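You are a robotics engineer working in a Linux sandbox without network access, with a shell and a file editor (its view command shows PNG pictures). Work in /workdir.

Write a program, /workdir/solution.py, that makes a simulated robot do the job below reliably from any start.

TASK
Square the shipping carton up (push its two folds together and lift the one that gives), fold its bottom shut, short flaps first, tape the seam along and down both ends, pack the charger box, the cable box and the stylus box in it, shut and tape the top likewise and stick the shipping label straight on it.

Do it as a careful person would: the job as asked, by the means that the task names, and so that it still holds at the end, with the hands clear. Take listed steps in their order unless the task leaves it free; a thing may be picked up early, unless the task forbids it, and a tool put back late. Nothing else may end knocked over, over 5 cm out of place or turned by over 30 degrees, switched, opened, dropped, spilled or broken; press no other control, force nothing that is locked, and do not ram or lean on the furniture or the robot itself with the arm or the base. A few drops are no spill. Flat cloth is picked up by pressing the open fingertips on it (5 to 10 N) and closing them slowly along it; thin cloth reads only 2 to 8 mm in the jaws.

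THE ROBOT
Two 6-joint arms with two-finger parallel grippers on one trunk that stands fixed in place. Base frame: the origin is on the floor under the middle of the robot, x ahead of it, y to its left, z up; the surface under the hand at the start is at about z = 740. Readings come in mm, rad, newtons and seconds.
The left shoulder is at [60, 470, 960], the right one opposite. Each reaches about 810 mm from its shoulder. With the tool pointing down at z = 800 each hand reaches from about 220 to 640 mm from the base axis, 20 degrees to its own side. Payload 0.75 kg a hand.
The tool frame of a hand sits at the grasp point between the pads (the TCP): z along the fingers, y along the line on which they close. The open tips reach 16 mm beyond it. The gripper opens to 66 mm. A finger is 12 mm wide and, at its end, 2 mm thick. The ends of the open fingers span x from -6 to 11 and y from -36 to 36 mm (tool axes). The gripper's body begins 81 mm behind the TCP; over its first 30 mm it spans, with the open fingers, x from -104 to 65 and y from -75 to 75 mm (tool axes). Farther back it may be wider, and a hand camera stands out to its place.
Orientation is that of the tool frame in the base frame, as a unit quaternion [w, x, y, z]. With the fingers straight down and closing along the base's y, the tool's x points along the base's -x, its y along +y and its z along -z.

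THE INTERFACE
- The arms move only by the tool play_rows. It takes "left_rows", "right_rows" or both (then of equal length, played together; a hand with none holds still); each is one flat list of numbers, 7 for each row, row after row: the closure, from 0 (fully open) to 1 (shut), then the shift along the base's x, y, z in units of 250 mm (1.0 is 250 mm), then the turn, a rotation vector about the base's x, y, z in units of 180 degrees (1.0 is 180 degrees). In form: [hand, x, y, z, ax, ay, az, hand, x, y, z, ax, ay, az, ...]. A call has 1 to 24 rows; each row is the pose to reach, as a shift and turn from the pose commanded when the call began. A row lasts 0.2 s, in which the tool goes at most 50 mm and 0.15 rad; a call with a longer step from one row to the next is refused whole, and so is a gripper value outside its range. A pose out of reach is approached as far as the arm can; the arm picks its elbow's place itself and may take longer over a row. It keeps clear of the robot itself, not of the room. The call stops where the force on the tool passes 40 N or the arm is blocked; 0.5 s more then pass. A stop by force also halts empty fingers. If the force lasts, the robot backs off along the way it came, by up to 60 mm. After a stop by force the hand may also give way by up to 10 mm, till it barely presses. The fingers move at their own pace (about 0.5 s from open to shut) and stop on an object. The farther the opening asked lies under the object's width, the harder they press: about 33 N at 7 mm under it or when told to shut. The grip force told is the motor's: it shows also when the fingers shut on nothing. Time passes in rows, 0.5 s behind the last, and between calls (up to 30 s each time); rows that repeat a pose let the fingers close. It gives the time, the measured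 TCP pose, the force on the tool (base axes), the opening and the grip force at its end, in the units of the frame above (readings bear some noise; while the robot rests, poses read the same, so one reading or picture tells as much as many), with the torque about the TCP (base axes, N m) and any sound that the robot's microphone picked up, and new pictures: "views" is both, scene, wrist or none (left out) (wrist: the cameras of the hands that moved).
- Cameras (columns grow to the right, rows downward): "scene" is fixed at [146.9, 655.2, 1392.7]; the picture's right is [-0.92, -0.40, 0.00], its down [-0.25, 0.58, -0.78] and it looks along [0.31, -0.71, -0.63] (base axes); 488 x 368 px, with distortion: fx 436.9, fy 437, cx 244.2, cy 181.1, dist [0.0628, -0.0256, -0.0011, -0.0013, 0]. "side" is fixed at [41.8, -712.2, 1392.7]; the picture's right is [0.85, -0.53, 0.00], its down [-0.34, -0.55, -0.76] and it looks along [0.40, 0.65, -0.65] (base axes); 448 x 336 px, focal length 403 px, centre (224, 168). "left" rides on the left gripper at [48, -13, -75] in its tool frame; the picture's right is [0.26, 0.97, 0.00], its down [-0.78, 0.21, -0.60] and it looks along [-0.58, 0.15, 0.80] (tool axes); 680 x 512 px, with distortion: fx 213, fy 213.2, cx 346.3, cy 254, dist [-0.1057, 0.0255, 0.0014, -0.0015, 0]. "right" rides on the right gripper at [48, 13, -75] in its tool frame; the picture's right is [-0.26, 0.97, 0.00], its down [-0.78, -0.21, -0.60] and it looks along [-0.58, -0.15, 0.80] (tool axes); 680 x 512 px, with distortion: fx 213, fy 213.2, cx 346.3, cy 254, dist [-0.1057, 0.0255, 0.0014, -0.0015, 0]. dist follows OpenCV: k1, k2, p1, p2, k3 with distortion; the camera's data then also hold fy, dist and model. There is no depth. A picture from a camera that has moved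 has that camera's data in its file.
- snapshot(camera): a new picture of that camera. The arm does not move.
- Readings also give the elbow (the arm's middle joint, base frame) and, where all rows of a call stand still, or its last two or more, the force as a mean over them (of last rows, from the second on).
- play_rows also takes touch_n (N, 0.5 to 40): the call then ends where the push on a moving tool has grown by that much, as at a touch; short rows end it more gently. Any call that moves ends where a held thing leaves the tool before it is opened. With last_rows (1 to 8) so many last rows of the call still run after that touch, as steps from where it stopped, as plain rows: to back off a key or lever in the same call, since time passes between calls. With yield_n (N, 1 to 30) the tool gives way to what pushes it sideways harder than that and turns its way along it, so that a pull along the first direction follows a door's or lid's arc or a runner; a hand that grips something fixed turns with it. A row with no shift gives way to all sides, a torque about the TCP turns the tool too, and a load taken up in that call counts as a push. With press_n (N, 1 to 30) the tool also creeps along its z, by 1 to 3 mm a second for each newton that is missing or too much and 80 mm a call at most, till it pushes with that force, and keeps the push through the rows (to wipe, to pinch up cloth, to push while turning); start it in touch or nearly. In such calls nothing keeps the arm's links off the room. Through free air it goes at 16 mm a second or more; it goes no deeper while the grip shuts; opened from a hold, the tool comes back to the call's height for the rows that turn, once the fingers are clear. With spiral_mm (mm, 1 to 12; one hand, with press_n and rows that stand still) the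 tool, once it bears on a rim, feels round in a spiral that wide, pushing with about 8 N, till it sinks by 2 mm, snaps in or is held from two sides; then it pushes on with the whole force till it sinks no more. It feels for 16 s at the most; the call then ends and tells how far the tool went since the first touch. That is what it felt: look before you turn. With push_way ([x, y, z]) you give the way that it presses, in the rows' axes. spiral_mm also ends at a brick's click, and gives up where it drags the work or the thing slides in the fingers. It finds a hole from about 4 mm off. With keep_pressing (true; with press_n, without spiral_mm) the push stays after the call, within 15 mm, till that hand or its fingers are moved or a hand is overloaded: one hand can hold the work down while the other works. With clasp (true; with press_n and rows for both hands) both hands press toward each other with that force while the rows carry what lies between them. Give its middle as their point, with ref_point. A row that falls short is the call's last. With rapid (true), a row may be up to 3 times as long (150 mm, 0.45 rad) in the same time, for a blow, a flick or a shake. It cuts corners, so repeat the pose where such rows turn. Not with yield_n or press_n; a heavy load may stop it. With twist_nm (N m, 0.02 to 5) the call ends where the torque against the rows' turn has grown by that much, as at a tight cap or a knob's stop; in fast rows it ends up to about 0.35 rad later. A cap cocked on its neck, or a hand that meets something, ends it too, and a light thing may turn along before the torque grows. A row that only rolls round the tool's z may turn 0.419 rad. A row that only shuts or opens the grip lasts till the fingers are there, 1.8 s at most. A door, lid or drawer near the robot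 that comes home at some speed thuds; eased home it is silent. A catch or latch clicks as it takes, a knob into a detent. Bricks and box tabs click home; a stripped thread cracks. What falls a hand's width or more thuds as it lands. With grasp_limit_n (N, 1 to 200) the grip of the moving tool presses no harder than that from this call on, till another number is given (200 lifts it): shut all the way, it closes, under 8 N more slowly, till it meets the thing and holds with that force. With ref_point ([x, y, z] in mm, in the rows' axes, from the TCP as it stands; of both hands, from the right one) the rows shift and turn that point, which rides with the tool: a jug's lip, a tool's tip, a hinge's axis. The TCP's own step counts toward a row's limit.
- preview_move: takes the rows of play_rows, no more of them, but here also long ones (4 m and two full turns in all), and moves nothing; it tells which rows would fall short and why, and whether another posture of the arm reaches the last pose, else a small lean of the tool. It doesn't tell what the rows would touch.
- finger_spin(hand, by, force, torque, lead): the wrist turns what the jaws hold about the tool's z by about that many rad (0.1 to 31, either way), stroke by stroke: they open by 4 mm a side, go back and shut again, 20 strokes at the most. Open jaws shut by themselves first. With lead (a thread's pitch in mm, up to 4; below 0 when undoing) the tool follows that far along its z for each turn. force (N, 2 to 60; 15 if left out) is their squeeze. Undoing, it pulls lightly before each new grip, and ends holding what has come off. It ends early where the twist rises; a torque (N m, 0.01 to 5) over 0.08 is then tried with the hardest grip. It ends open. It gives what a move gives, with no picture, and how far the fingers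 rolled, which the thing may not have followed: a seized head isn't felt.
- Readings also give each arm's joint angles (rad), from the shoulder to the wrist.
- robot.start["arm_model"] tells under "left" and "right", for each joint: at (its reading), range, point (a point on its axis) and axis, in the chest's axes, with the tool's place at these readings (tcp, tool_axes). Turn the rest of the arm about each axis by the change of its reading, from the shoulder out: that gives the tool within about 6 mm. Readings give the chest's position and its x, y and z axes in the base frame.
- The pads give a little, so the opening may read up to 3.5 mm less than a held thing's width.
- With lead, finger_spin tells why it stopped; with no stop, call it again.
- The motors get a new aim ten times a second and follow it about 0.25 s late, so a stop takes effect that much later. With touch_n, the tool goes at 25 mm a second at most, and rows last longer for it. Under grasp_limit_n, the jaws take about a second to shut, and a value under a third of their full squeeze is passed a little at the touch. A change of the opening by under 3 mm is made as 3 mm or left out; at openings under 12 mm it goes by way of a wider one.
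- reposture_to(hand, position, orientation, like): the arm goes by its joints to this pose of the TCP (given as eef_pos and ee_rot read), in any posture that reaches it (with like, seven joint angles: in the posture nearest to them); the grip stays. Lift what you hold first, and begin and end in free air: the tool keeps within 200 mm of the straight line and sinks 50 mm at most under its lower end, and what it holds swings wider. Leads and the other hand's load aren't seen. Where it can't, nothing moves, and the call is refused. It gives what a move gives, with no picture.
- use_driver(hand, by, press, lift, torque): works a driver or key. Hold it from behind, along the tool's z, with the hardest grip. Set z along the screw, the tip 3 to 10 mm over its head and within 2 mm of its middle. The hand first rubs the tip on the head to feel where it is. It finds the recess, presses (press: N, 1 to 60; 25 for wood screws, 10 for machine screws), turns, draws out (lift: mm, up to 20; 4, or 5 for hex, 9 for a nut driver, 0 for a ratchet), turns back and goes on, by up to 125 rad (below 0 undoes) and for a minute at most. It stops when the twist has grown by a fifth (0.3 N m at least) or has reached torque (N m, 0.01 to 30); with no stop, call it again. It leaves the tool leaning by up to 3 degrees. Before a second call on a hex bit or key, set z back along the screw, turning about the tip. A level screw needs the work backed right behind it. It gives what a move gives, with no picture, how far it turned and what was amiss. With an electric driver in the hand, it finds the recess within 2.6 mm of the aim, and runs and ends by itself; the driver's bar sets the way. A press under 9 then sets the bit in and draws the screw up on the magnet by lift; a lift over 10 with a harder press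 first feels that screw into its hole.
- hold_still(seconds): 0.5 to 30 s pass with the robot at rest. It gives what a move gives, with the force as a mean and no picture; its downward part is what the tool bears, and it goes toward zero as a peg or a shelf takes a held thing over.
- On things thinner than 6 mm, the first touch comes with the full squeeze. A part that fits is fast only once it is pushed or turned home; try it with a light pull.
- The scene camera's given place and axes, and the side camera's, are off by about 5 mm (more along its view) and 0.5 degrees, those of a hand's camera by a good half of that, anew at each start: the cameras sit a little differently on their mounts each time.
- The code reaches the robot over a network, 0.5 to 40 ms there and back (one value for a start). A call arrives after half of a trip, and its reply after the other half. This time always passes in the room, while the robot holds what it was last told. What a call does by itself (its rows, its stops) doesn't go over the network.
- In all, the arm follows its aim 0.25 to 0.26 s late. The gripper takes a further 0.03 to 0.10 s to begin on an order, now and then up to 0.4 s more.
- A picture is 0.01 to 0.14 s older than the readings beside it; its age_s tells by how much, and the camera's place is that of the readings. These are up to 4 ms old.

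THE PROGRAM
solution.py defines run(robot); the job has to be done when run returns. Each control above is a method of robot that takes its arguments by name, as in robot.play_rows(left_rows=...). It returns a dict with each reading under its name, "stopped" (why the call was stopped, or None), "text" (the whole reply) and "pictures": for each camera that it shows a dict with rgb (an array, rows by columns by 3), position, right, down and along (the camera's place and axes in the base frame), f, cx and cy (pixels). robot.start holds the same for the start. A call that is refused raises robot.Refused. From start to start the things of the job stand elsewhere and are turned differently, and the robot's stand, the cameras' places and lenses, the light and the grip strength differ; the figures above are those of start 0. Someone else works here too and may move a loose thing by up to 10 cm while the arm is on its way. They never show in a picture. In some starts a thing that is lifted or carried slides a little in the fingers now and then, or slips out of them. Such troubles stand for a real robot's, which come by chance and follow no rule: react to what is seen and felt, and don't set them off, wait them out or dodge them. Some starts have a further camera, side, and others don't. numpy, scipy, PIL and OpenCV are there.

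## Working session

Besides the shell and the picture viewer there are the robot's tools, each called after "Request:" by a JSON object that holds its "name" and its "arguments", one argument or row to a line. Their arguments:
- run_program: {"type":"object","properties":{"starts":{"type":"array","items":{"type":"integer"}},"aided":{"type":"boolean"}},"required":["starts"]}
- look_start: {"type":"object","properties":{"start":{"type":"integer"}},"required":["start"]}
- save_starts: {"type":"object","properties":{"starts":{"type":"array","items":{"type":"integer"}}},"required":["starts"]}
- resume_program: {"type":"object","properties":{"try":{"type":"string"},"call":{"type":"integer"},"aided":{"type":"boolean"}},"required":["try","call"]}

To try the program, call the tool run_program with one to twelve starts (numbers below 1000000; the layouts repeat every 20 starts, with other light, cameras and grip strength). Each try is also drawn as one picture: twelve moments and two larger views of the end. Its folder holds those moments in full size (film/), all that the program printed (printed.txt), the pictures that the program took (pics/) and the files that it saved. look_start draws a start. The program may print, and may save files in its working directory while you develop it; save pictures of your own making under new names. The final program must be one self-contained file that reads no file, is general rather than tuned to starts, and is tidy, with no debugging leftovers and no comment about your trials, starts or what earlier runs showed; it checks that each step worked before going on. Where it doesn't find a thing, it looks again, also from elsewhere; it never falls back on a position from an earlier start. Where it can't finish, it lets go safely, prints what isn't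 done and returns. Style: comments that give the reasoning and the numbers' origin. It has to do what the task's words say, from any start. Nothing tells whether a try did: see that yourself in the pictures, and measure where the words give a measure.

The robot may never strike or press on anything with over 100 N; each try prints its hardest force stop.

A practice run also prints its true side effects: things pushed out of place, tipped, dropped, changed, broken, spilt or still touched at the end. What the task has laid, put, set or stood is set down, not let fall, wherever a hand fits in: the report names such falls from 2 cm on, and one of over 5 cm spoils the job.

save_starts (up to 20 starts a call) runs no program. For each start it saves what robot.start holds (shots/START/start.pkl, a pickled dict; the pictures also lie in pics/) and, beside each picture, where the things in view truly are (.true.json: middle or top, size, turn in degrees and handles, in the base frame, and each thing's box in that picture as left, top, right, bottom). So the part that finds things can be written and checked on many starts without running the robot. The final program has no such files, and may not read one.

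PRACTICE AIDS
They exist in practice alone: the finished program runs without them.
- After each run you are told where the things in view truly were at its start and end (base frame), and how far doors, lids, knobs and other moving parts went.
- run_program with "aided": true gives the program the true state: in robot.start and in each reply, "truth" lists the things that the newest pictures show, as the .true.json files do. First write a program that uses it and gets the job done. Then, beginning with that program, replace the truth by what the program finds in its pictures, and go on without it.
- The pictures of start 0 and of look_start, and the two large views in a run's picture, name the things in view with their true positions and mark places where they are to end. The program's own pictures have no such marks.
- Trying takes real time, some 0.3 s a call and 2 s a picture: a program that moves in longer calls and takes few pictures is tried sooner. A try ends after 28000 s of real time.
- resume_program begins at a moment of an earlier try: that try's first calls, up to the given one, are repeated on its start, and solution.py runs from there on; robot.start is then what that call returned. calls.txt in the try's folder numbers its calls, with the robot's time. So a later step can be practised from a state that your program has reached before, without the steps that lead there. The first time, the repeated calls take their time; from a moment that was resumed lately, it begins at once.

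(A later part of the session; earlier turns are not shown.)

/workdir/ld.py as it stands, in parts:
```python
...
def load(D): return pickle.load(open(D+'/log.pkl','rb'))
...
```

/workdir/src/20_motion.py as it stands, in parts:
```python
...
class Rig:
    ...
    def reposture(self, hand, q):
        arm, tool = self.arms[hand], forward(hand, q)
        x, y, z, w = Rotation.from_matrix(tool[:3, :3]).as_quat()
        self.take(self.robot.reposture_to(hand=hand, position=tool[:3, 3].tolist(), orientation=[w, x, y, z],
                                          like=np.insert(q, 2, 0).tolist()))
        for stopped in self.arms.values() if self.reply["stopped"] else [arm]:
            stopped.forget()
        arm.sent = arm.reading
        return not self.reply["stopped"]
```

View /workdir/runs/105_start102/film.png

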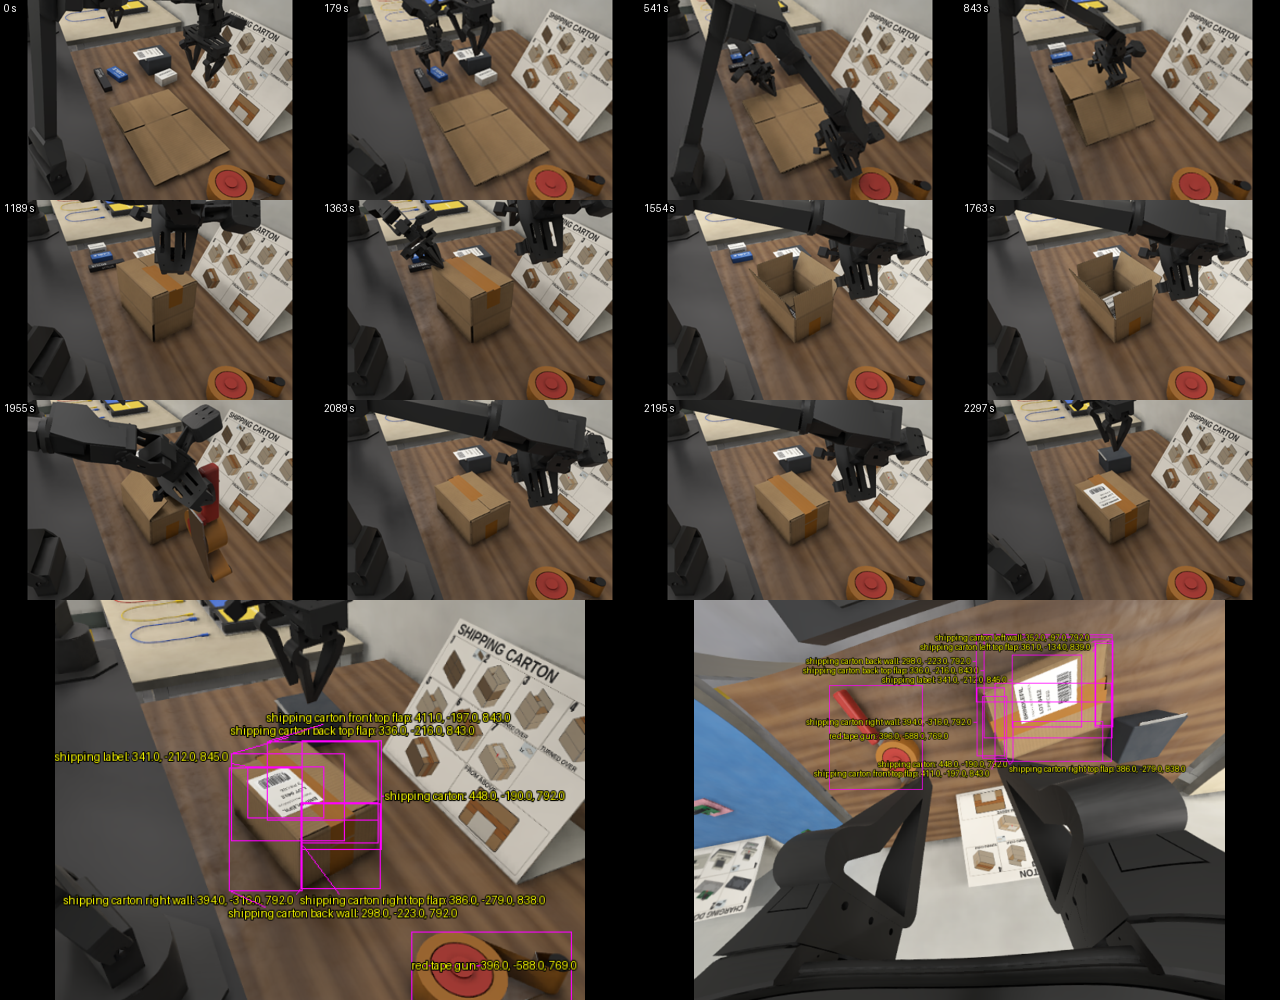

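```bash
cd /workdir && cat > sheet.py <<'EOF'
"sheet.py OUT RUN... : per run the taped bottom (left, right view), the packed carton, the end (left, right view)"
import sys,glob,json,os,cv2,numpy as np
def crop(D,n,cam,point,r,size=256):
    j=json.load(open(f'{D}/pics/{n:03d}_{cam}.json')); im=cv2.imread(f'{D}/pics/{n:03d}_{cam}.png')
    R=np.column_stack([j['right'],j['down'],j['along']]); d=np.array(point)-j['position']; dist=np.linalg.norm(d); z=d/dist
    up=np.array([0,0,1.]) if z[2]>-0.9 else np.array([1.,0,0]); x=np.cross(z,up); x/=np.linalg.norm(x); y=np.cross(z,x)
    u,v=np.meshgrid(*[np.linspace(-r,r,size)]*2); c=(d+u[...,None]*x+v[...,None]*y)@R; a,b=c[...,0]/c[...,2],c[...,1]/c[...,2]; r2=a*a+b*b
    k=1+j['dist'][0]*r2+j['dist'][1]*r2*r2
    o=cv2.remap(im,np.float32(a*k*j['f']+j['cx']),np.float32(b*k*j['f']+j['cy']),cv2.INTER_CUBIC)
    return np.clip(o*(190/np.percentile(o,97)),0,255).astype(np.uint8)
rows=[]
for D in sys.argv[2:]:
    P=sorted((int(os.path.basename(f).split('_')[0]),os.path.basename(f)[:-5].split('_')[1],json.load(open(f))) for f in glob.glob(D+'/pics/*.json') if 'true' not in f and not os.path.basename(f).startswith('000'))
    sets=[n for n,c,j in P if c=='left' and any(m==n+1 and d=='right' for m,d,_ in P) and any(m==n+2 and d=='scene' for m,d,_ in P)]
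    hold=[n for n,c,j in P if c=='right' and n>250 and j['along'][2]>-0.35 and j['position'][1]<-450]
    inside=[n for n,c,j in P if c=='right' and n>hold[0] and n<hold[-1] and j['along'][2]<-0.6 and np.hypot(j['position'][0]-385,j['position'][1]+212)<150 and j['position'][2]>1040 and n-1 not in sets]
    b=min(n for n in sets if n>max(h for h in hold if h<inside[0])); e=sets[-1]; i=inside[-1]
    row=[crop(D,b,'left',(390,-212,850),165),crop(D,b+1,'right',(390,-212,850),165),crop(D,i,'right',(390,-212,790),150),crop(D,e,'left',(390,-212,800),150),crop(D,e+1,'right',(390,-212,800),150)]
    cv2.putText(row[0],D.split('_')[-1],(4,16),0,.55,(0,255,255),2); rows.append(np.hstack(row))
cv2.imwrite(sys.argv[1],np.vstack(rows))
EOF
python3 sheet.py v/a.png runs/105_start10[0-3] && python3 sheet.py v/b.png runs/105_start10[57] runs/105_start118
```

```text
(no output)
```

View /workdir/v/a.png

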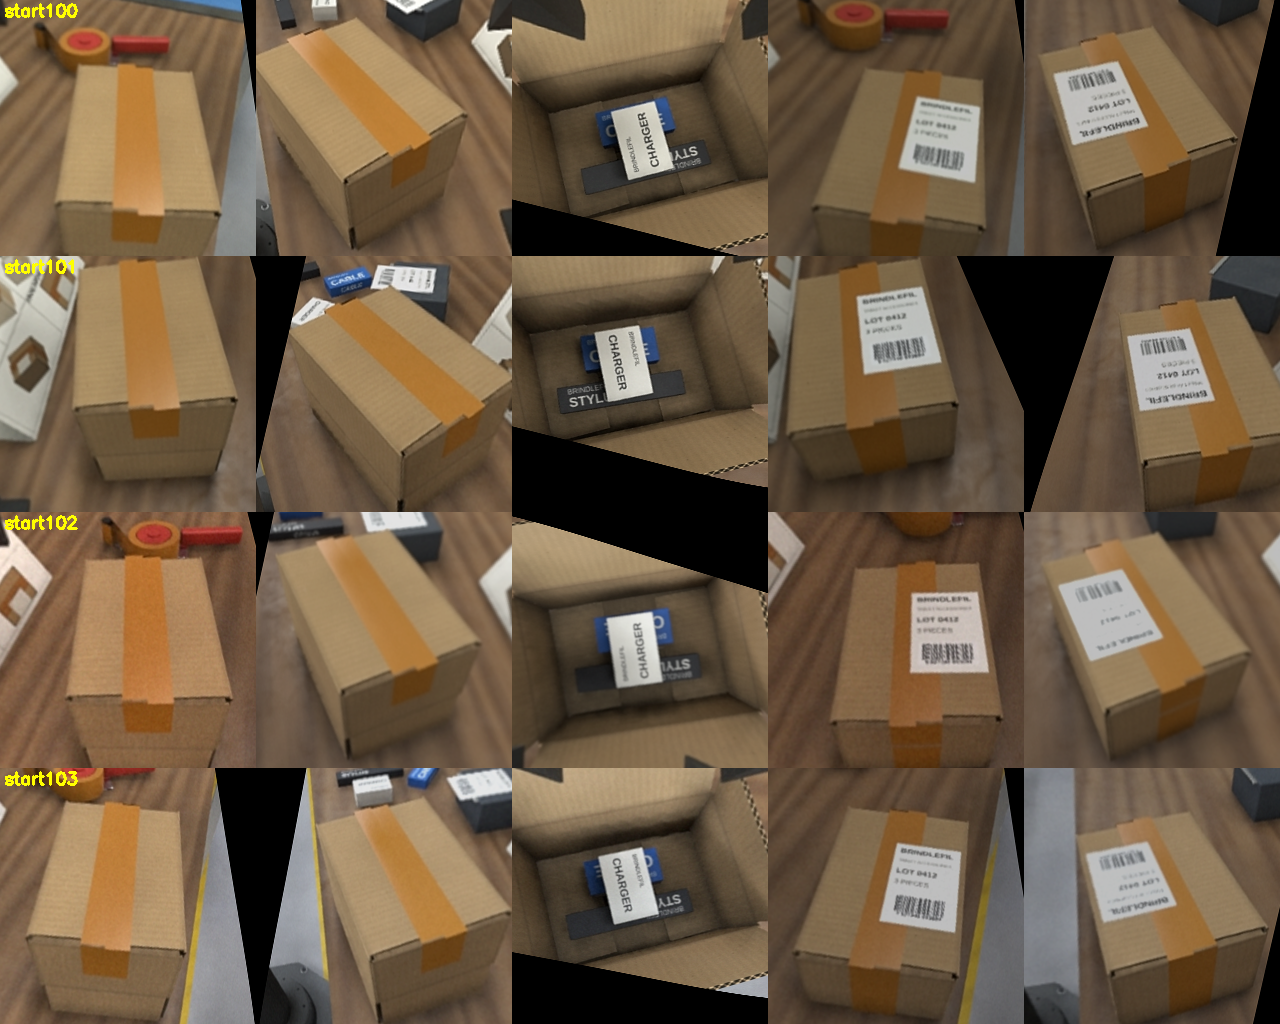

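View /workdir/v/b.png

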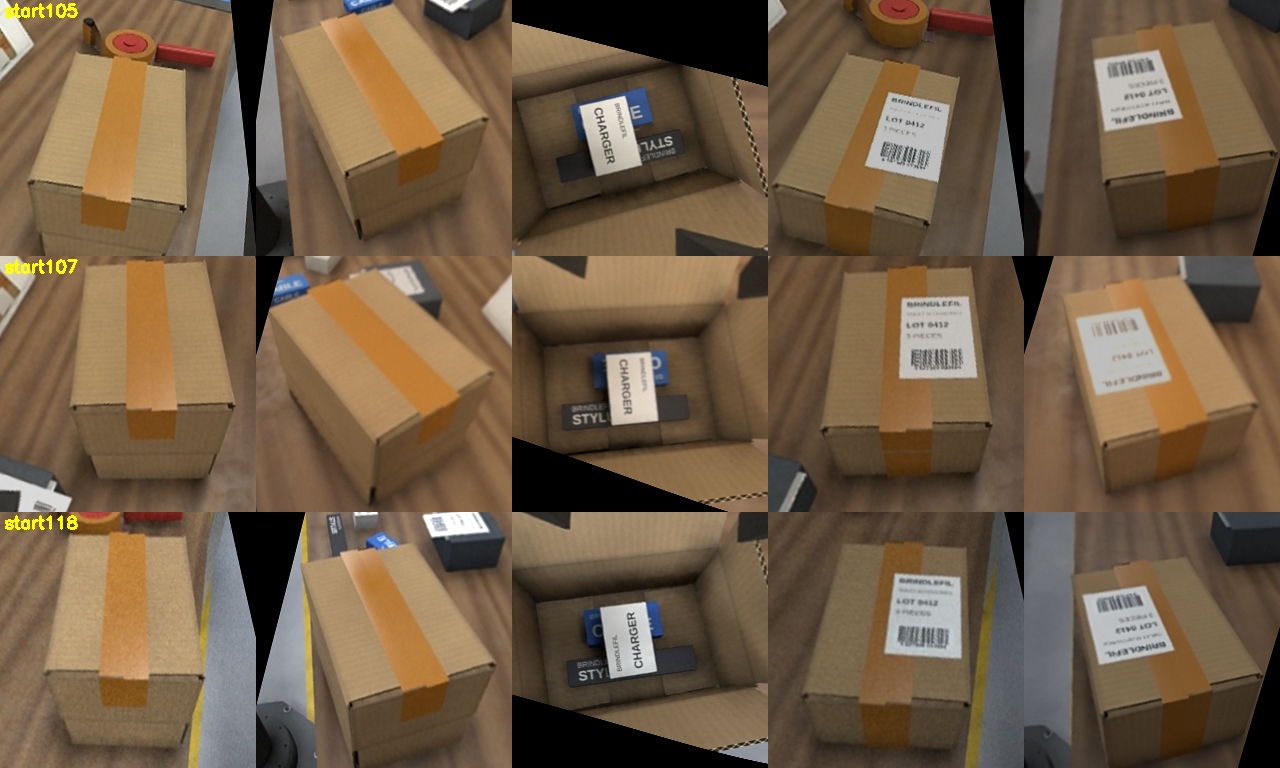

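```bash
cd /workdir && ./go 2
cp /tmp/solution_105.py /workdir/exp/solution_105.py
```

```text
(no output)
```

Request:
{"name": "run_program", "arguments": {
  "starts": [102,122,142],
  "aided": true
}}

```text
start 102: the program ran to its end; ended at 706 s after 465 calls; force stops 0; side effects: none; picture: runs/106_start102/film.png
truly, at the start (base frame, mm): shipping carton middle [378.0, -210.0, 742.0], turned -86.0 degrees; charger box middle [513.0, -29.0, 758.0], turned -168.0 degrees; shipping carton inside top [333.0, -214.0, 818.0], turned -86.0 degrees; cable box middle [337.0, 87.0, 752.0], turned 107.0 degrees; stylus box middle [270.0, 75.0, 751.0], turned -88.0 degrees; shipping label middle [485.0, 95.0, 815.0], turned -90.0 degrees; shipping carton back top flap middle [478.0, -353.0, 751.0], turned to 0.0 degrees (shut 90.0, open 0.0); shipping carton right top flap middle [476.0, -389.0, 744.0], turned to -0.0 degrees (shut 90.0, open 0.0); shipping carton back wall middle [389.0, -360.0, 751.0], turned to 178.0 degrees (shut 90.0, open 0.0); shipping carton right wall middle [392.0, -395.0, 744.0], turned to 2.0 degrees (shut 90.0, open 0.0); shipping carton front top flap middle [467.0, -204.0, 742.0], turned to 0.0 degrees (shut 90.0, open 0.0); label feeder middle [511.0, 95.0, 777.0], turned -90.0 degrees; shipping carton back bottom flap middle [300.0, -366.0, 751.0], turned to 0.0 degrees (shut 90.0, open 0.0); shipping carton left top flap middle [460.0, -169.0, 748.0], turned to 0.0 degrees (shut 90.0, open 0.0); shipping carton right bottom flap middle [307.0, -401.0, 744.0], turned to -0.0 degrees (shut 90.0, open 0.0); shipping carton left wall middle [375.0, -175.0, 748.0], turned to 2.0 degrees (shut 90.0,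 open 0.0)
truly, at the end (base frame, mm): shipping carton middle [351.0, -198.0, 742.0], turned -86.0 degrees; charger box middle [312.0, 344.0, 758.0], turned 0.0 degrees; cable box middle [313.0, 262.0, 752.0], turned 180.0 degrees; stylus box middle [315.0, 182.0, 751.0], turned 1.0 degrees; shipping label middle [485.0, 95.0, 815.0], turned -90.0 degrees; shipping carton right wall middle [359.0, -321.0, 818.0], turned to 81.3 degrees (shut 90.0, open 0.0); shipping carton right bottom flap middle [274.0, -326.0, 817.0], turned to -0.1 degrees (shut 90.0, open 0.0); shipping carton back wall middle [353.0, -220.0, 894.0], turned to 98.7 degrees (shut 90.0, open 0.0); shipping carton back bottom flap middle [264.0, -226.0, 894.0], turned to 0.2 degrees (shut 90.0, open 0.0); shipping carton right top flap middle [444.0, -315.0, 817.0], turned to -0.1 degrees (shut 90.0, open 0.0); shipping carton left wall middle [345.0, -97.0, 818.0], turned to 81.3 degrees (shut 90.0, open 0.0); shipping carton back top flap middle [441.0, -215.0, 894.0], turned to 0.2 degrees (shut 90.0, open 0.0); shipping carton left bottom flap middle [260.0, -103.0, 818.0], turned to 0.1 degrees (shut 90.0, open 0.0); shipping carton left top flap middle [430.0, -92.0, 818.0], turned to 0.1 degrees (shut 90.0, open 0.0); red tape gun middle [400.0, -587.0, 769.0], turned 9.0 degrees; label feeder middle [511.0, 95.0, 777.0], turned -90.0 degrees
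truly, parts that move: shipping carton back top flap turns from 90 (shut) to 0 (open) degrees: 0 at the start, 0 to 0.2 on the way, 0.2 at the end; shipping carton right top flap turns from 90 (shut) to 0 (open) degrees: -0 at the start, -0.1 to -0 on the way, -0.1 at the end; shipping carton back wall turns from 90 (shut) to 0 (open) degrees: 178 at the start, 45 to 178 on the way, 98.7 at the end; shipping carton right wall turns from 90 (shut) to 0 (open) degrees: 2 at the start, 2 to 135 on the way, 81.3 at the end; shipping carton front top flap turns from 90 (shut) to 0 (open) degrees: 0 at the start, 0 to 0 on the way, 0 at the end; shipping carton back bottom flap turns from 90 (shut) to 0 (open) degrees: 0 at the start, 0 to 0.2 on the way, 0.2 at the end; shipping carton left top flap turns from 90 (shut) to 0 (open) degrees: 0 at the start, 0 to 0.1 on the way, 0.1 at the end; shipping carton right bottom flap turns from 90 (shut) to 0 (open) degrees: -0 at the start, -0.1 to -0 on the way, -0.1 at the end

start 122: the program ran to its end; ended at 333 s after 172 calls; force stops 0; side effects: none; picture: runs/106_start122/film.png
truly, at the start (base frame, mm): shipping carton middle [378.0, -210.0, 742.0], turned -86.0 degrees; charger box middle [513.0, -29.0, 758.0], turned -168.0 degrees; shipping carton inside top [333.0, -214.0, 818.0], turned -86.0 degrees; cable box middle [337.0, 87.0, 752.0], turned 107.0 degrees; stylus box middle [270.0, 75.0, 751.0], turned -88.0 degrees; shipping label middle [485.0, 95.0, 815.0], turned -90.0 degrees; shipping carton back top flap middle [478.0, -353.0, 751.0], turned to 0.0 degrees (shut 90.0, open 0.0); shipping carton back wall middle [389.0, -360.0, 751.0], turned to 178.0 degrees (shut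 90.0, open 0.0); shipping carton front top flap middle [467.0, -204.0, 742.0], turned to 0.0 degrees (shut 90.0, open 0.0); label feeder middle [511.0, 95.0, 777.0], turned -90.0 degrees; shipping carton back bottom flap middle [300.0, -366.0, 751.0], turned to 0.0 degrees (shut 90.0, open 0.0); shipping carton left top flap middle [460.0, -169.0, 748.0], turned to 0.0 degrees (shut 90.0, open 0.0); leaflet middle [724.0, -250.0, 873.0], turned -90.0 degrees; shipping carton left wall middle [375.0, -175.0, 748.0], turned to 2.0 degrees (shut 90.0, open 0.0); red tape gun middle [399.0, -586.0, 769.0], turned 10.0 degrees; shipping carton front bottom flap middle [289.0, -217.0, 742.0], turned to 0.0 degrees (shut 90.0, open 0.0)
truly, at the end (base frame, mm): shipping carton middle [376.0, -212.0, 742.0], turned -93.0 degrees; charger box middle [314.0, 342.0, 758.0], turned 0.0 degrees; cable box middle [336.0, 93.0, 752.0], turned 107.0 degrees; stylus box middle [314.0, 263.0, 751.0], turned 0.0 degrees; shipping label middle [485.0, 95.0, 815.0], turned -90.0 degrees; shipping carton right wall middle [369.0, -335.0, 818.0], turned to 81.0 degrees (shut 90.0, open 0.0); shipping carton left wall middle [382.0, -111.0, 818.0], turned to 81.0 degrees (shut 90.0, open 0.0); shipping carton back wall middle [375.0, -235.0, 894.0], turned to 99.0 degrees (shut 90.0, open 0.0); shipping carton left bottom flap middle [297.0, -106.0, 818.0], turned to 0.0 degrees (shut 90.0, open 0.0); shipping carton right bottom flap middle [284.0, -330.0, 817.0], turned to -0.0 degrees (shut 90.0, open 0.0); shipping carton right top flap middle [454.0, -340.0, 817.0], turned to -0.0 degrees (shut 90.0, open 0.0); shipping carton back bottom flap middle [286.0, -229.0, 894.0], turned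 to 0.0 degrees (shut 90.0, open 0.0); shipping carton back top flap middle [463.0, -240.0, 894.0], turned to 0.2 degrees (shut 90.0, open 0.0); shipping carton left top flap middle [467.0, -116.0, 818.0], turned to 0.0 degrees (shut 90.0, open 0.0); red tape gun middle [404.0, -605.0, 769.0], turned 6.0 degrees; label feeder middle [511.0, 95.0, 777.0], turned -90.0 degrees
truly, parts that move: shipping carton back top flap turns from 90 (shut) to 0 (open) degrees: 0 at the start, 0 to 0.2 on the way, 0.2 at the end; shipping carton back wall turns from 90 (shut) to 0 (open) degrees: 178 at the start, 45 to 178 on the way, 99 at the end; shipping carton front top flap turns from 90 (shut) to 0 (open) degrees: 0 at the start, 0 to 0.2 on the way, 0.2 at the end; shipping carton back bottom flap turns from 90 (shut) to 0 (open) degrees: 0 at the start, 0 to 0 on the way, 0 at the end; shipping carton left top flap turns from 90 (shut) to 0 (open) degrees: 0 at the start, 0 to 0 on the way, 0 at the end; shipping carton left wall turns from 90 (shut) to 0 (open) degrees: 2 at the start, 2 to 135 on the way, 81 at the end; shipping carton front bottom flap turns from 90 (shut) to 0 (open) degrees: 0 at the start, 0 to 0 on the way, 0 at the end; shipping carton left bottom flap turns from 90 (shut) to 0 (open) degrees: 0 at the start, 0 to 0 on the way, 0 at the end

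start 142: the program ran to its end; ended at 342 s after 173 calls; force stops 0; side effects: none; picture: runs/106_start142/film.png
truly, at the start (base frame, mm): shipping carton middle [378.0, -210.0, 742.0], turned -86.0 degrees; charger box middle [513.0, -29.0, 758.0], turned -168.0 degrees; shipping carton inside top [333.0, -214.0, 818.0], turned -86.0 degrees; cable box middle [337.0, 87.0, 752.0], turned 107.0 degrees; stylus box middle [270.0, 75.0, 751.0], turned -88.0 degrees; shipping label middle [485.0, 95.0, 815.0], turned -90.0 degrees; shipping carton back top flap middle [478.0, -353.0, 751.0], turned to 0.0 degrees (shut 90.0, open 0.0); shipping carton back wall middle [389.0, -360.0, 751.0], turned to 178.0 degrees (shut 90.0, open 0.0); shipping carton front top flap middle [467.0, -204.0, 742.0], turned to 0.0 degrees (shut 90.0, open 0.0); shipping carton back bottom flap middle [300.0, -366.0, 751.0], turned to 0.0 degrees (shut 90.0, open 0.0); shipping carton left top flap middle [460.0, -169.0, 748.0], turned to 0.0 degrees (shut 90.0, open 0.0); shipping carton left wall middle [375.0, -175.0, 748.0], turned to 2.0 degrees (shut 90.0, open 0.0); leaflet middle [724.0, -250.0, 873.0], turned -90.0 degrees; red tape gun middle [399.0, -586.0, 769.0], turned 10.0 degrees; shipping carton front bottom flap middle [289.0, -217.0, 742.0], turned to 0.0 degrees (shut 90.0, open 0.0); shipping carton left bottom flap middle [291.0, -182.0, 748.0], turned to 0.0 degrees (shut 90.0, open 0.0)
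truly, at the end (base frame, mm): shipping carton middle [377.0, -208.0, 742.0], turned -95.0 degrees; charger box middle [313.0, 340.0, 758.0], turned 0.0 degrees; cable box middle [337.0, 87.0, 752.0], turned 107.0 degrees; stylus box middle [315.0, 262.0, 751.0], turned 1.0 degrees; shipping label middle [485.0, 95.0, 815.0], turned -90.0 degrees; shipping carton left bottom flap middle [303.0, -90.0, 819.0], turned to 0.0 degrees (shut 90.0, open 0.0); shipping carton left wall middle [387.0, -98.0, 819.0], turned to 89.2 degrees (shut 90.0, open 0.0); shipping carton right wall middle [366.0, -321.0, 819.0], turned to 89.2 degrees (shut 90.0, open 0.0); shipping carton back bottom flap middle [288.0, -202.0, 895.0], turned to 0.1 degrees (shut 90.0, open 0.0); shipping carton right bottom flap middle [282.0, -313.0, 818.0], turned to 0.0 degrees (shut 90.0, open 0.0); shipping carton right top flap middle [451.0, -329.0, 818.0], turned to 0.2 degrees (shut 90.0, open 0.0); shipping carton back wall middle [377.0, -210.0, 895.0], turned to 90.8 degrees (shut 90.0, open 0.0); shipping carton left top flap middle [472.0, -106.0, 819.0], turned to 0.0 degrees (shut 90.0, open 0.0); shipping carton back top flap middle [465.0, -219.0, 895.0], turned to 0.2 degrees (shut 90.0, open 0.0); red tape gun middle [408.0, -601.0, 769.0], turned 13.0 degrees; label feeder middle [511.0, 95.0, 777.0], turned -90.0 degrees
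truly, parts that move: shipping carton back top flap turns from 90 (shut) to 0 (open) degrees: 0 at the start, 0 to 0.2 on the way, 0.2 at the end; shipping carton back wall turns from 90 (shut) to 0 (open) degrees: 178 at the start, 45 to 178 on the way, 90.8 at the end; shipping carton front top flap turns from 90 (shut) to 0 (open) degrees: 0 at the start, 0 to 0.3 on the way, 0.3 at the end; shipping carton back bottom flap turns from 90 (shut) to 0 (open) degrees: 0 at the start, 0 to 0.1 on the way, 0.1 at the end; shipping carton left top flap turns from 90 (shut) to 0 (open) degrees: 0 at the start, 0 to 0 on the way, 0 at the end; shipping carton left wall turns from 90 (shut) to 0 (open) degrees: 2 at the start, 2 to 135 on the way, 89.2 at the end; shipping carton front bottom flap turns from 90 (shut) to 0 (open) degrees: 0 at the start, 0 to 0.2 on the way, 0.2 at the end; shipping carton left bottom flap turns from 90 (shut) to 0 (open) degrees: 0 at the start, 0 to 0 on the way, 0 at the end
```

```bash
cd /workdir; sed -n '/^== 1/,$p' runs/106_start102/out.txt | grep -v "box\|carry" | cut -c1-150 | head -90; for s in 122 142; do echo; sed -n '/^== 1/,$p' runs/106_start$s/out.txt | grep -v "box\|carry" | cut -c1-150 | head -14; done
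```

```text
== 1 squaring the carton
site [ 385. -212.] flat [ 387.8 -285.4] 4.093070542956906 place [ 360. -270.] 4.093070542956906 3.1201386569973213
   flat share 0.91
#145 sight_flat err 5 0 0.2
   flat [ 388.2 -284.5] 4.2
   approach right 1 of 4 gap 99 [ 0.5  0.3  2.   0.   0.9 -1.1]
  #156 SLID shipping carton [378.0, -210.0, 742.0] -86.0 -> [364.0, -199.0, 742.0] -88.0 since 155
   flat share 0.90
#163 sight_flat err 5 1 0.2
   flat [ 365.8 -271.4] 1.2
   approach left 4 of 16 gap 24 [ 1.   0.7  1.6 -1.9 -0.2  0.2]
   approach right 0 of 2 gap 18 [-0.2  0.2  2.2  0.6  1.  -0.6]
   ready [   0.9 -201.8    8.8]
#174  l[355 -79 756] e[ 0 -9 11] F[-1  5  8] w0 r[ 375 -452  779] e[1 0 0] F[10 -2 -8] w66 C [ 360 -200  742] y-89 t0 wall 2,2 b:0,0,0?,0 t:0,0,0?,0
   pushed [   8.  -191.    12.8] up 0.0 apart 369.0 inward 12
#177  l[360 -83 756] e[ 5 -3 11] F[-7 23 18] w0 r[ 381 -440  782] e[  8 -16   1] F[  8 -23  -6] w66 C [ 365 -203  743] y-89 t0 wall 2,2 b:0,0,0?,0 t:0
   lifted [  10.8 -185.3   69.5] apart 369.8 inward 15
#181 23 l[363 -82 756] e[ 8 -2 11] F[-6 22 17] w0 r[ 383 -436  840] e[ 11 -25   3] F[  5 -26  -1] w66 C [ 368 -201  759] y-89 t9 wall 2,2 b:0,0,0,0 t:
   ready [  -1.1 -202.5   10.3]
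#186  l[356 -77 758] e[ 2 -7 12] F[ 4 -8 -6] w0 r[ 373 -452  780] e[-1 -1 -1] F[ 9 -3 -8] w66 C [ 364 -192  742] y-90 t0 wall 2,2 b:0,0,0,0? t:0,0,0?,
   pushed [   0.5 -151.4   17. ] up 2.0 apart 322.7 inward 42
#195  l[358 -90 759] e[ 3 -9 14] F[-3  7 10] w0 r[ 373 -401  787] e[ 1 -7 -2] F[  9 -10  -8] w66 C [ 363 -163  743] y-90 t1 wall 2,2 b:0,0,0,0? t:0,0,
   ready [  -0.8 -201.     7.1]
#199  l[355 -79 759] e[ 0 -9 13] F[ 4 -9 -7] w0 r[ 373 -451  777] e[-1  1  0] F[10 -2 -8] w66 C [ 363 -162  742] y-90 t0 wall 2,2 b:0,0,0,0? t:0,0,0,0
   pushed [   2.1 -145.6   14.7] up -2.0 apart 318.7 inward 42
#208  l[357 -88 759] e[ 2 -8 14] F[-3  8  8] w0 r[ 374 -395  784] e[ 2 -1 -1] F[ 8 -4 -6] w66 C [ 363 -158  742] y-89 t0 wall 2,2 b:0,0,0,0? t:0,0,0,0
   ready [  -0.3 -202.5   11.9]
#212  l[356 -78 759] e[ 2 -8 13] F[ 4 -9 -7] w0 r[ 374 -452  782] e[ 0 -1 -1] F[ 8 -3 -6] w66 C [ 363 -158  742] y-89 t0 wall 2,2 b:0,0,0,0? t:0,0,0,0
   pushed [   1.8 -146.6   21.9] up 4.0 apart 319.6 inward 42
#221  l[357 -88 759] e[ 2 -8 14] F[-4  8  8] w0 r[ 374 -397  792] e[ 2 -3  1] F[ 9 -2 -5] w66 C [ 363 -158  742] y-89 t0 wall 2,2 b:0,0,0,0? t:0,0,0,0
   ready [  -0.9 -202.     5.8]
#225  l[355 -77 759] e[ 1 -7 13] F[ 4 -8 -8] w0 r[ 373 -452  776] e[-1  0  1] F[ 3 -3  5] w66 C [ 363 -158  742] y-89 t0 wall 2,2 b:0,0,0,0? t:0,0,0,0
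   pushed [  -0.2 -146.    14.6] up -4.0 apart 319.4 inward 42
#234  l[357 -87 759] e[ 2 -7 14] F[-4  9  8] w0 r[ 373 -396  784] e[ 0 -2  1] F[ 9 -2 -6] w66 C [ 364 -158  742] y-89 t0 wall 2,2 b:0,0,0,0? t:0,0,0,0
   ready [   0.1 -201.6    9.5]
#238  l[356 -77 759] e[ 1 -7 14] F[ 5 -8 -7] w0 r[ 374 -452  779] e[0 0 0] F[ 8 -3 -9] w66 C [ 364 -158  742] y-89 t0 wall 2,2 b:0,0,0,0? t:0,0,0,0?
   pushed [  -0.8 -144.5   18.2] up 1.0 apart 316.5 inward 42
#247  l[357 -89 759] e[ 2 -9 14] F[-3  8  9] w0 r[ 372 -394  788] e[ 0 -1  0] F[10 -2 -7] w66 C [ 364 -159  742] y-89 t0 wall 2,2 b:0,0,0,0? t:0,0,0,0
   ready [  -0.6 -201.    14.3]
#251  l[356 -75 759] e[ 1 -5 13] F[ 4 -8 -8] w0 r[ 373 -451  784] e[ 0  1 -1] F[ 2 -1 -8] w66 C [ 364 -159  742] y-89 t0 wall 2,2 b:0,0,0,0? t:0,0,0,0
   pushed [  -0.6 -145.2   23.4] up 6.0 apart 319.2 inward 42
#260  l[357 -87 759] e[ 2 -7 13] F[-4  7  8] w0 r[ 372 -395  793] e[ 0 -1  0] F[ 8 -1 -6] w66 C [ 364 -160  742] y-89 t0 wall 2,2 b:0,0,0,0? t:0,0,0,0
Trouble with squaring the carton: the fold does not give.
#261 TROUBLE Failed('the fold does not give') work_at:2702 square:2655 open_up:1839
#261  l[356 -77 758] e[ 1 -7 13] F[  5 -11  -8] w0 r[ 374 -452  789] e[0 0 0] F[-9  3  2] w66 C [ 364 -160  742] y-89 t0 wall 2,2 b:0,0,0,0? t:0,0,0,0
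   carton share 0.74
#277 sight_carton [ 368. -232.  747.] y1 err [5 0 0 0 0 0] skew -88 (-88) [ 0 -1  6  7] ([0 0 0 0])
site [ 385. -212.] flat [ 368.4 -232.2] 0.5384809971001789 place [ 360. -270.] 0.5384809971001789 7.733771178244638
   flat share 0.88
#284 sight_flat err 4 0 -0.4
   flat [ 368.3 -231.5] 0.6
   approach right 1 of 4 gap 99 [ 0.6  0.3  1.9  0.   0.9 -0.9]
  #293 SLID shipping carton [363.0, -157.0, 742.0] -89.0 -> [358.0, -190.0, 742.0] -89.0 since 292
   flat share 0.89
#300 sight_flat err 5 1 -0.1
   flat [ 360.2 -270.3] 0.9
   approach left 4 of 16 gap 28 [ 1.   0.7  1.6 -1.8 -0.2  0.1]
   approach right 0 of 2 gap 21 [-0.2  0.2  2.2  0.6  1.  -0.6]
   ready [  -0.3 -202.3    9.9]
#309  l[350 -77 756] e[ 0 -8 11] F[-3  4  7] w0 r[ 367 -451  780] e[-1  0  1] F[ 8 -1 -8] w66 C [ 355 -198  742] y-89 t0 wall 2,2 b:0,0,0?,0 t:0,0,0?,
   pushed [   4.3 -190.    11.9] up 0.0 apart 369.3 inward 12
#312  l[353 -81 756] e[ 3 -2 11] F[-8 22 17] w0 r[ 371 -438  781] e[  4 -15   0] F[ 10 -23  -6] w66 C [ 358 -201  742] y-89 t0 wall 2,2 b:0,0,0,0 t:0,
   lifted [   5.8 -184.6   67.7] apart 369.7 inward 10
#315 23 l[356 -80 756] e[ 5 -1 11] F[-7 23 17] w0 r[ 372 -435  839] e[  5 -19   3] F[  4 -23  -1] w66 C [ 360 -199  759] y-90 t9 wall 2,2 b:0,0,0,0 t:
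   ready [   0.9 -202.    11.1]
#320  l[351 -73 753] e[ 1 -4  8] F[  4  -8 -10] w0 r[ 368 -451  781] e[1 0 0] F[ 6  0 -6] w66 C [ 358 -199  742] y-91 t0 wall 2,2 b:0,0,0?,0 t:0,0,0?,
   pushed [   0.6 -151.5   15.8] up 2.0 apart 323.6 inward 42
#329  l[352 -88 759] e[ 2 -9 14] F[-1  7  7] w0 r[ 367 -400  785] e[ 1 -7 -4] F[10 -7 -9] w66 C [ 359 -162  743] y-90 t1 wall 2,2 b:0,0,0,0? t:0,0,0,0
   ready [  -0.  -202.8    7.4]
#331  l[351 -77 759] e[ 1 -8 13] F[  4 -10  -4] w0 r[ 367 -452  777] e[ 0 -1  0] F[-2  1 -5] w66 C [ 359 -162  742] y-90 t0 wall 2,2 b:0,0,0,0? t:0,0,
   pushed [   0.2 -149.3   12.1] up -2.0 apart 322.3 inward 42
#340  l[352 -87 759] e[ 2 -8 14] F[-3  7  9] w0 r[ 367 -398  782] e[ 0 -5 -3] F[10 -5 -8] w66 C [ 359 -160  742] y-90 t0 wall 2,2 b:0,0,0,0? t:0,0,0,0
   ready [   1.1 -202.    11.8]
#344  l[351 -76 759] e[ 1 -7 14] F[ 4 -8 -8] w0 r[ 368 -451  782] e[ 1  0 -1] F[ 9 -2 -8] w66 C [ 359 -159  742] y-90 t0 wall 2,2 b:0,0,0,0? t:0,0,0,0
   pushed [   0.7 -143.2   20.1] up 4.0 apart 317.3 inward 42
#353  l[351 -86 759] e[ 1 -7 14] F[-4  7  8] w0 r[ 367 -392  790] e[ 1  1 -1] F[ 6 -2 -6] w66 C [ 359 -159  742] y-90 t0 wall 2,2 b:0,0,0,0? t:0,0,0,0
   ready [   1.2 -202.9    4.9]
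#355  l[351 -77 758] e[ 1 -8 13] F[ 6 -9 -7] w0 r[ 368 -452  775] e[ 1 -1  0] F[-1 -2  4] w66 C [ 359 -159  742] y-90 t0 wall 2,2 b:0,0,0,0? t:0,0,0,0
   pushed [   2.2 -147.2   11.6] up -4.0 apart 319.9 inward 42
#364  l[352 -87 759] e[ 2 -8 14] F[-3  8  9] w0 r[ 369 -396  781] e[ 2 -3 -2] F[ 9 -6 -8] w66 C [ 359 -158  742] y-90 t0 wall 2,2 b:0,0,0,0? t:0,0,0,0
   ready [  -0.7 -200.7   10.4]
#369  l[351 -76 759] e[ 1 -7 14] F[ 3 -6 -8] w0 r[ 366 -449  780] e[-1  1  0] F[ 8 -2 -7] w66 C [ 358 -156  742] y-90 t0 wall 2,2 b:0,0,0,0? t:0,0,0,0
   pushed [  -0.6 -143.    18.4] up 1.0 apart 316.3 inward 42
#378  l[352 -86 759] e[ 2 -7 14] F[-3  7 10] w0 r[ 366 -392  788] e[-1  1  0] F[ 6 -2 -6] w66 C [ 358 -157  742] y-90 t0 wall 2,2 b:0,0,0,0? t:0,0,0,0
   ready [   0.2 -201.8   16.5]
#380  l[351 -75 759] e[ 1 -6 14] F[ 4 -9 -8] w0 r[ 367 -450  786] e[0 0 1] F[ 6 -2 -8] w66 C [ 358 -157  742] y-90 t0 wall 2,2 b:0,0,0,0? t:0,0,0,0?
   pushed [  -0.5 -144.2   23.7] up 6.0 apart 317.8 inward 42
#389  l[352 -86 759] e[ 2 -7 14] F[-2  6 10] w0 r[ 366 -393  793] e[-1  0  0] F[ 8 -2 -6] w66 C [ 358 -157  742] y-90 t0 wall 2,2 b:0,0,0,0? t:0,0,0,0
Trouble with squaring the carton: the fold does not give.
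#390 TROUBLE Failed('the fold does not give') work_at:2702 square:2655 open_up:1839

== 1 squaring the carton
site [ 385. -212.] flat [ 387.8 -286.3] 4.046097884538835 place [ 370. -290.] 0.0 2.091573556801155
   flat share 0.95
#119 sight_flat err 5 -1 -0.0
   flat [ 388.4 -285.3] 4.0
   approach right 0 of 1 gap 28 [0.1 0.6 1.5 0.  1.  0.1]
   flat share 0.94
#130 sight_flat err 4 -0 -0.1
   flat [ 385.2 -283.5] -1.1
   approach left 7 of 16 gap -2 [0.9 0.8 1.3 0.8 0.4 0.6]
   approach right 0 of 2 gap 7 [-0.3  0.2  2.1  0.6  1.  -0.6]
   ready [  -6.8 -199.8    2. ]
#140  l[392 -84 752] e[ 2 -3  6] F[-5  8 10] w0 r[ 380 -462  772] e[-6  2 -7] F[7 1 4] w65 C [ 382 -208  742] y-91 t0 wall 2,2? b:0,0?,0,0 t:0,0?,0,0
   pushed [  -8.3 -180.6    2. ] up 0.0 apart 368.4 inward 22

== 1 squaring the carton
site [ 385. -212.] flat [ 388.1 -286.5] 4.018227831805301 place [ 370. -290.] 0.0 2.0917290410800327
   flat share 0.88
#123 sight_flat err 5 -1 0.1
   flat [ 388.3 -285.5] 4.1
   approach right 0 of 1 gap 27 [0.1 0.6 1.5 0.  1.  0.1]
   flat share 0.90
#132 sight_flat err 5 -0 0.3
   flat [ 385.  -283.1] -0.7
   approach left 3 of 16 gap 1 [0.9 0.8 1.2 0.9 0.7 0.3]
   approach right 0 of 2 gap 6 [-0.3  0.2  2.1  0.6  1.  -0.6]
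   ready [  -2.2 -204.3    7.8]
#142  l[393 -85 752] e[ 1 -4  6] F[-6 10  9] w0 r[ 385 -466  777] e[-2 -2 -1] F[ 8 -2 -7] w66 C [ 381 -208  742] y-91 t0 wall 2,2? b:0,0?,0,0 t:0,0?,0
   pushed [   2.  -183.9   12.2] up 0.0 apart 369.5 inward 22
```

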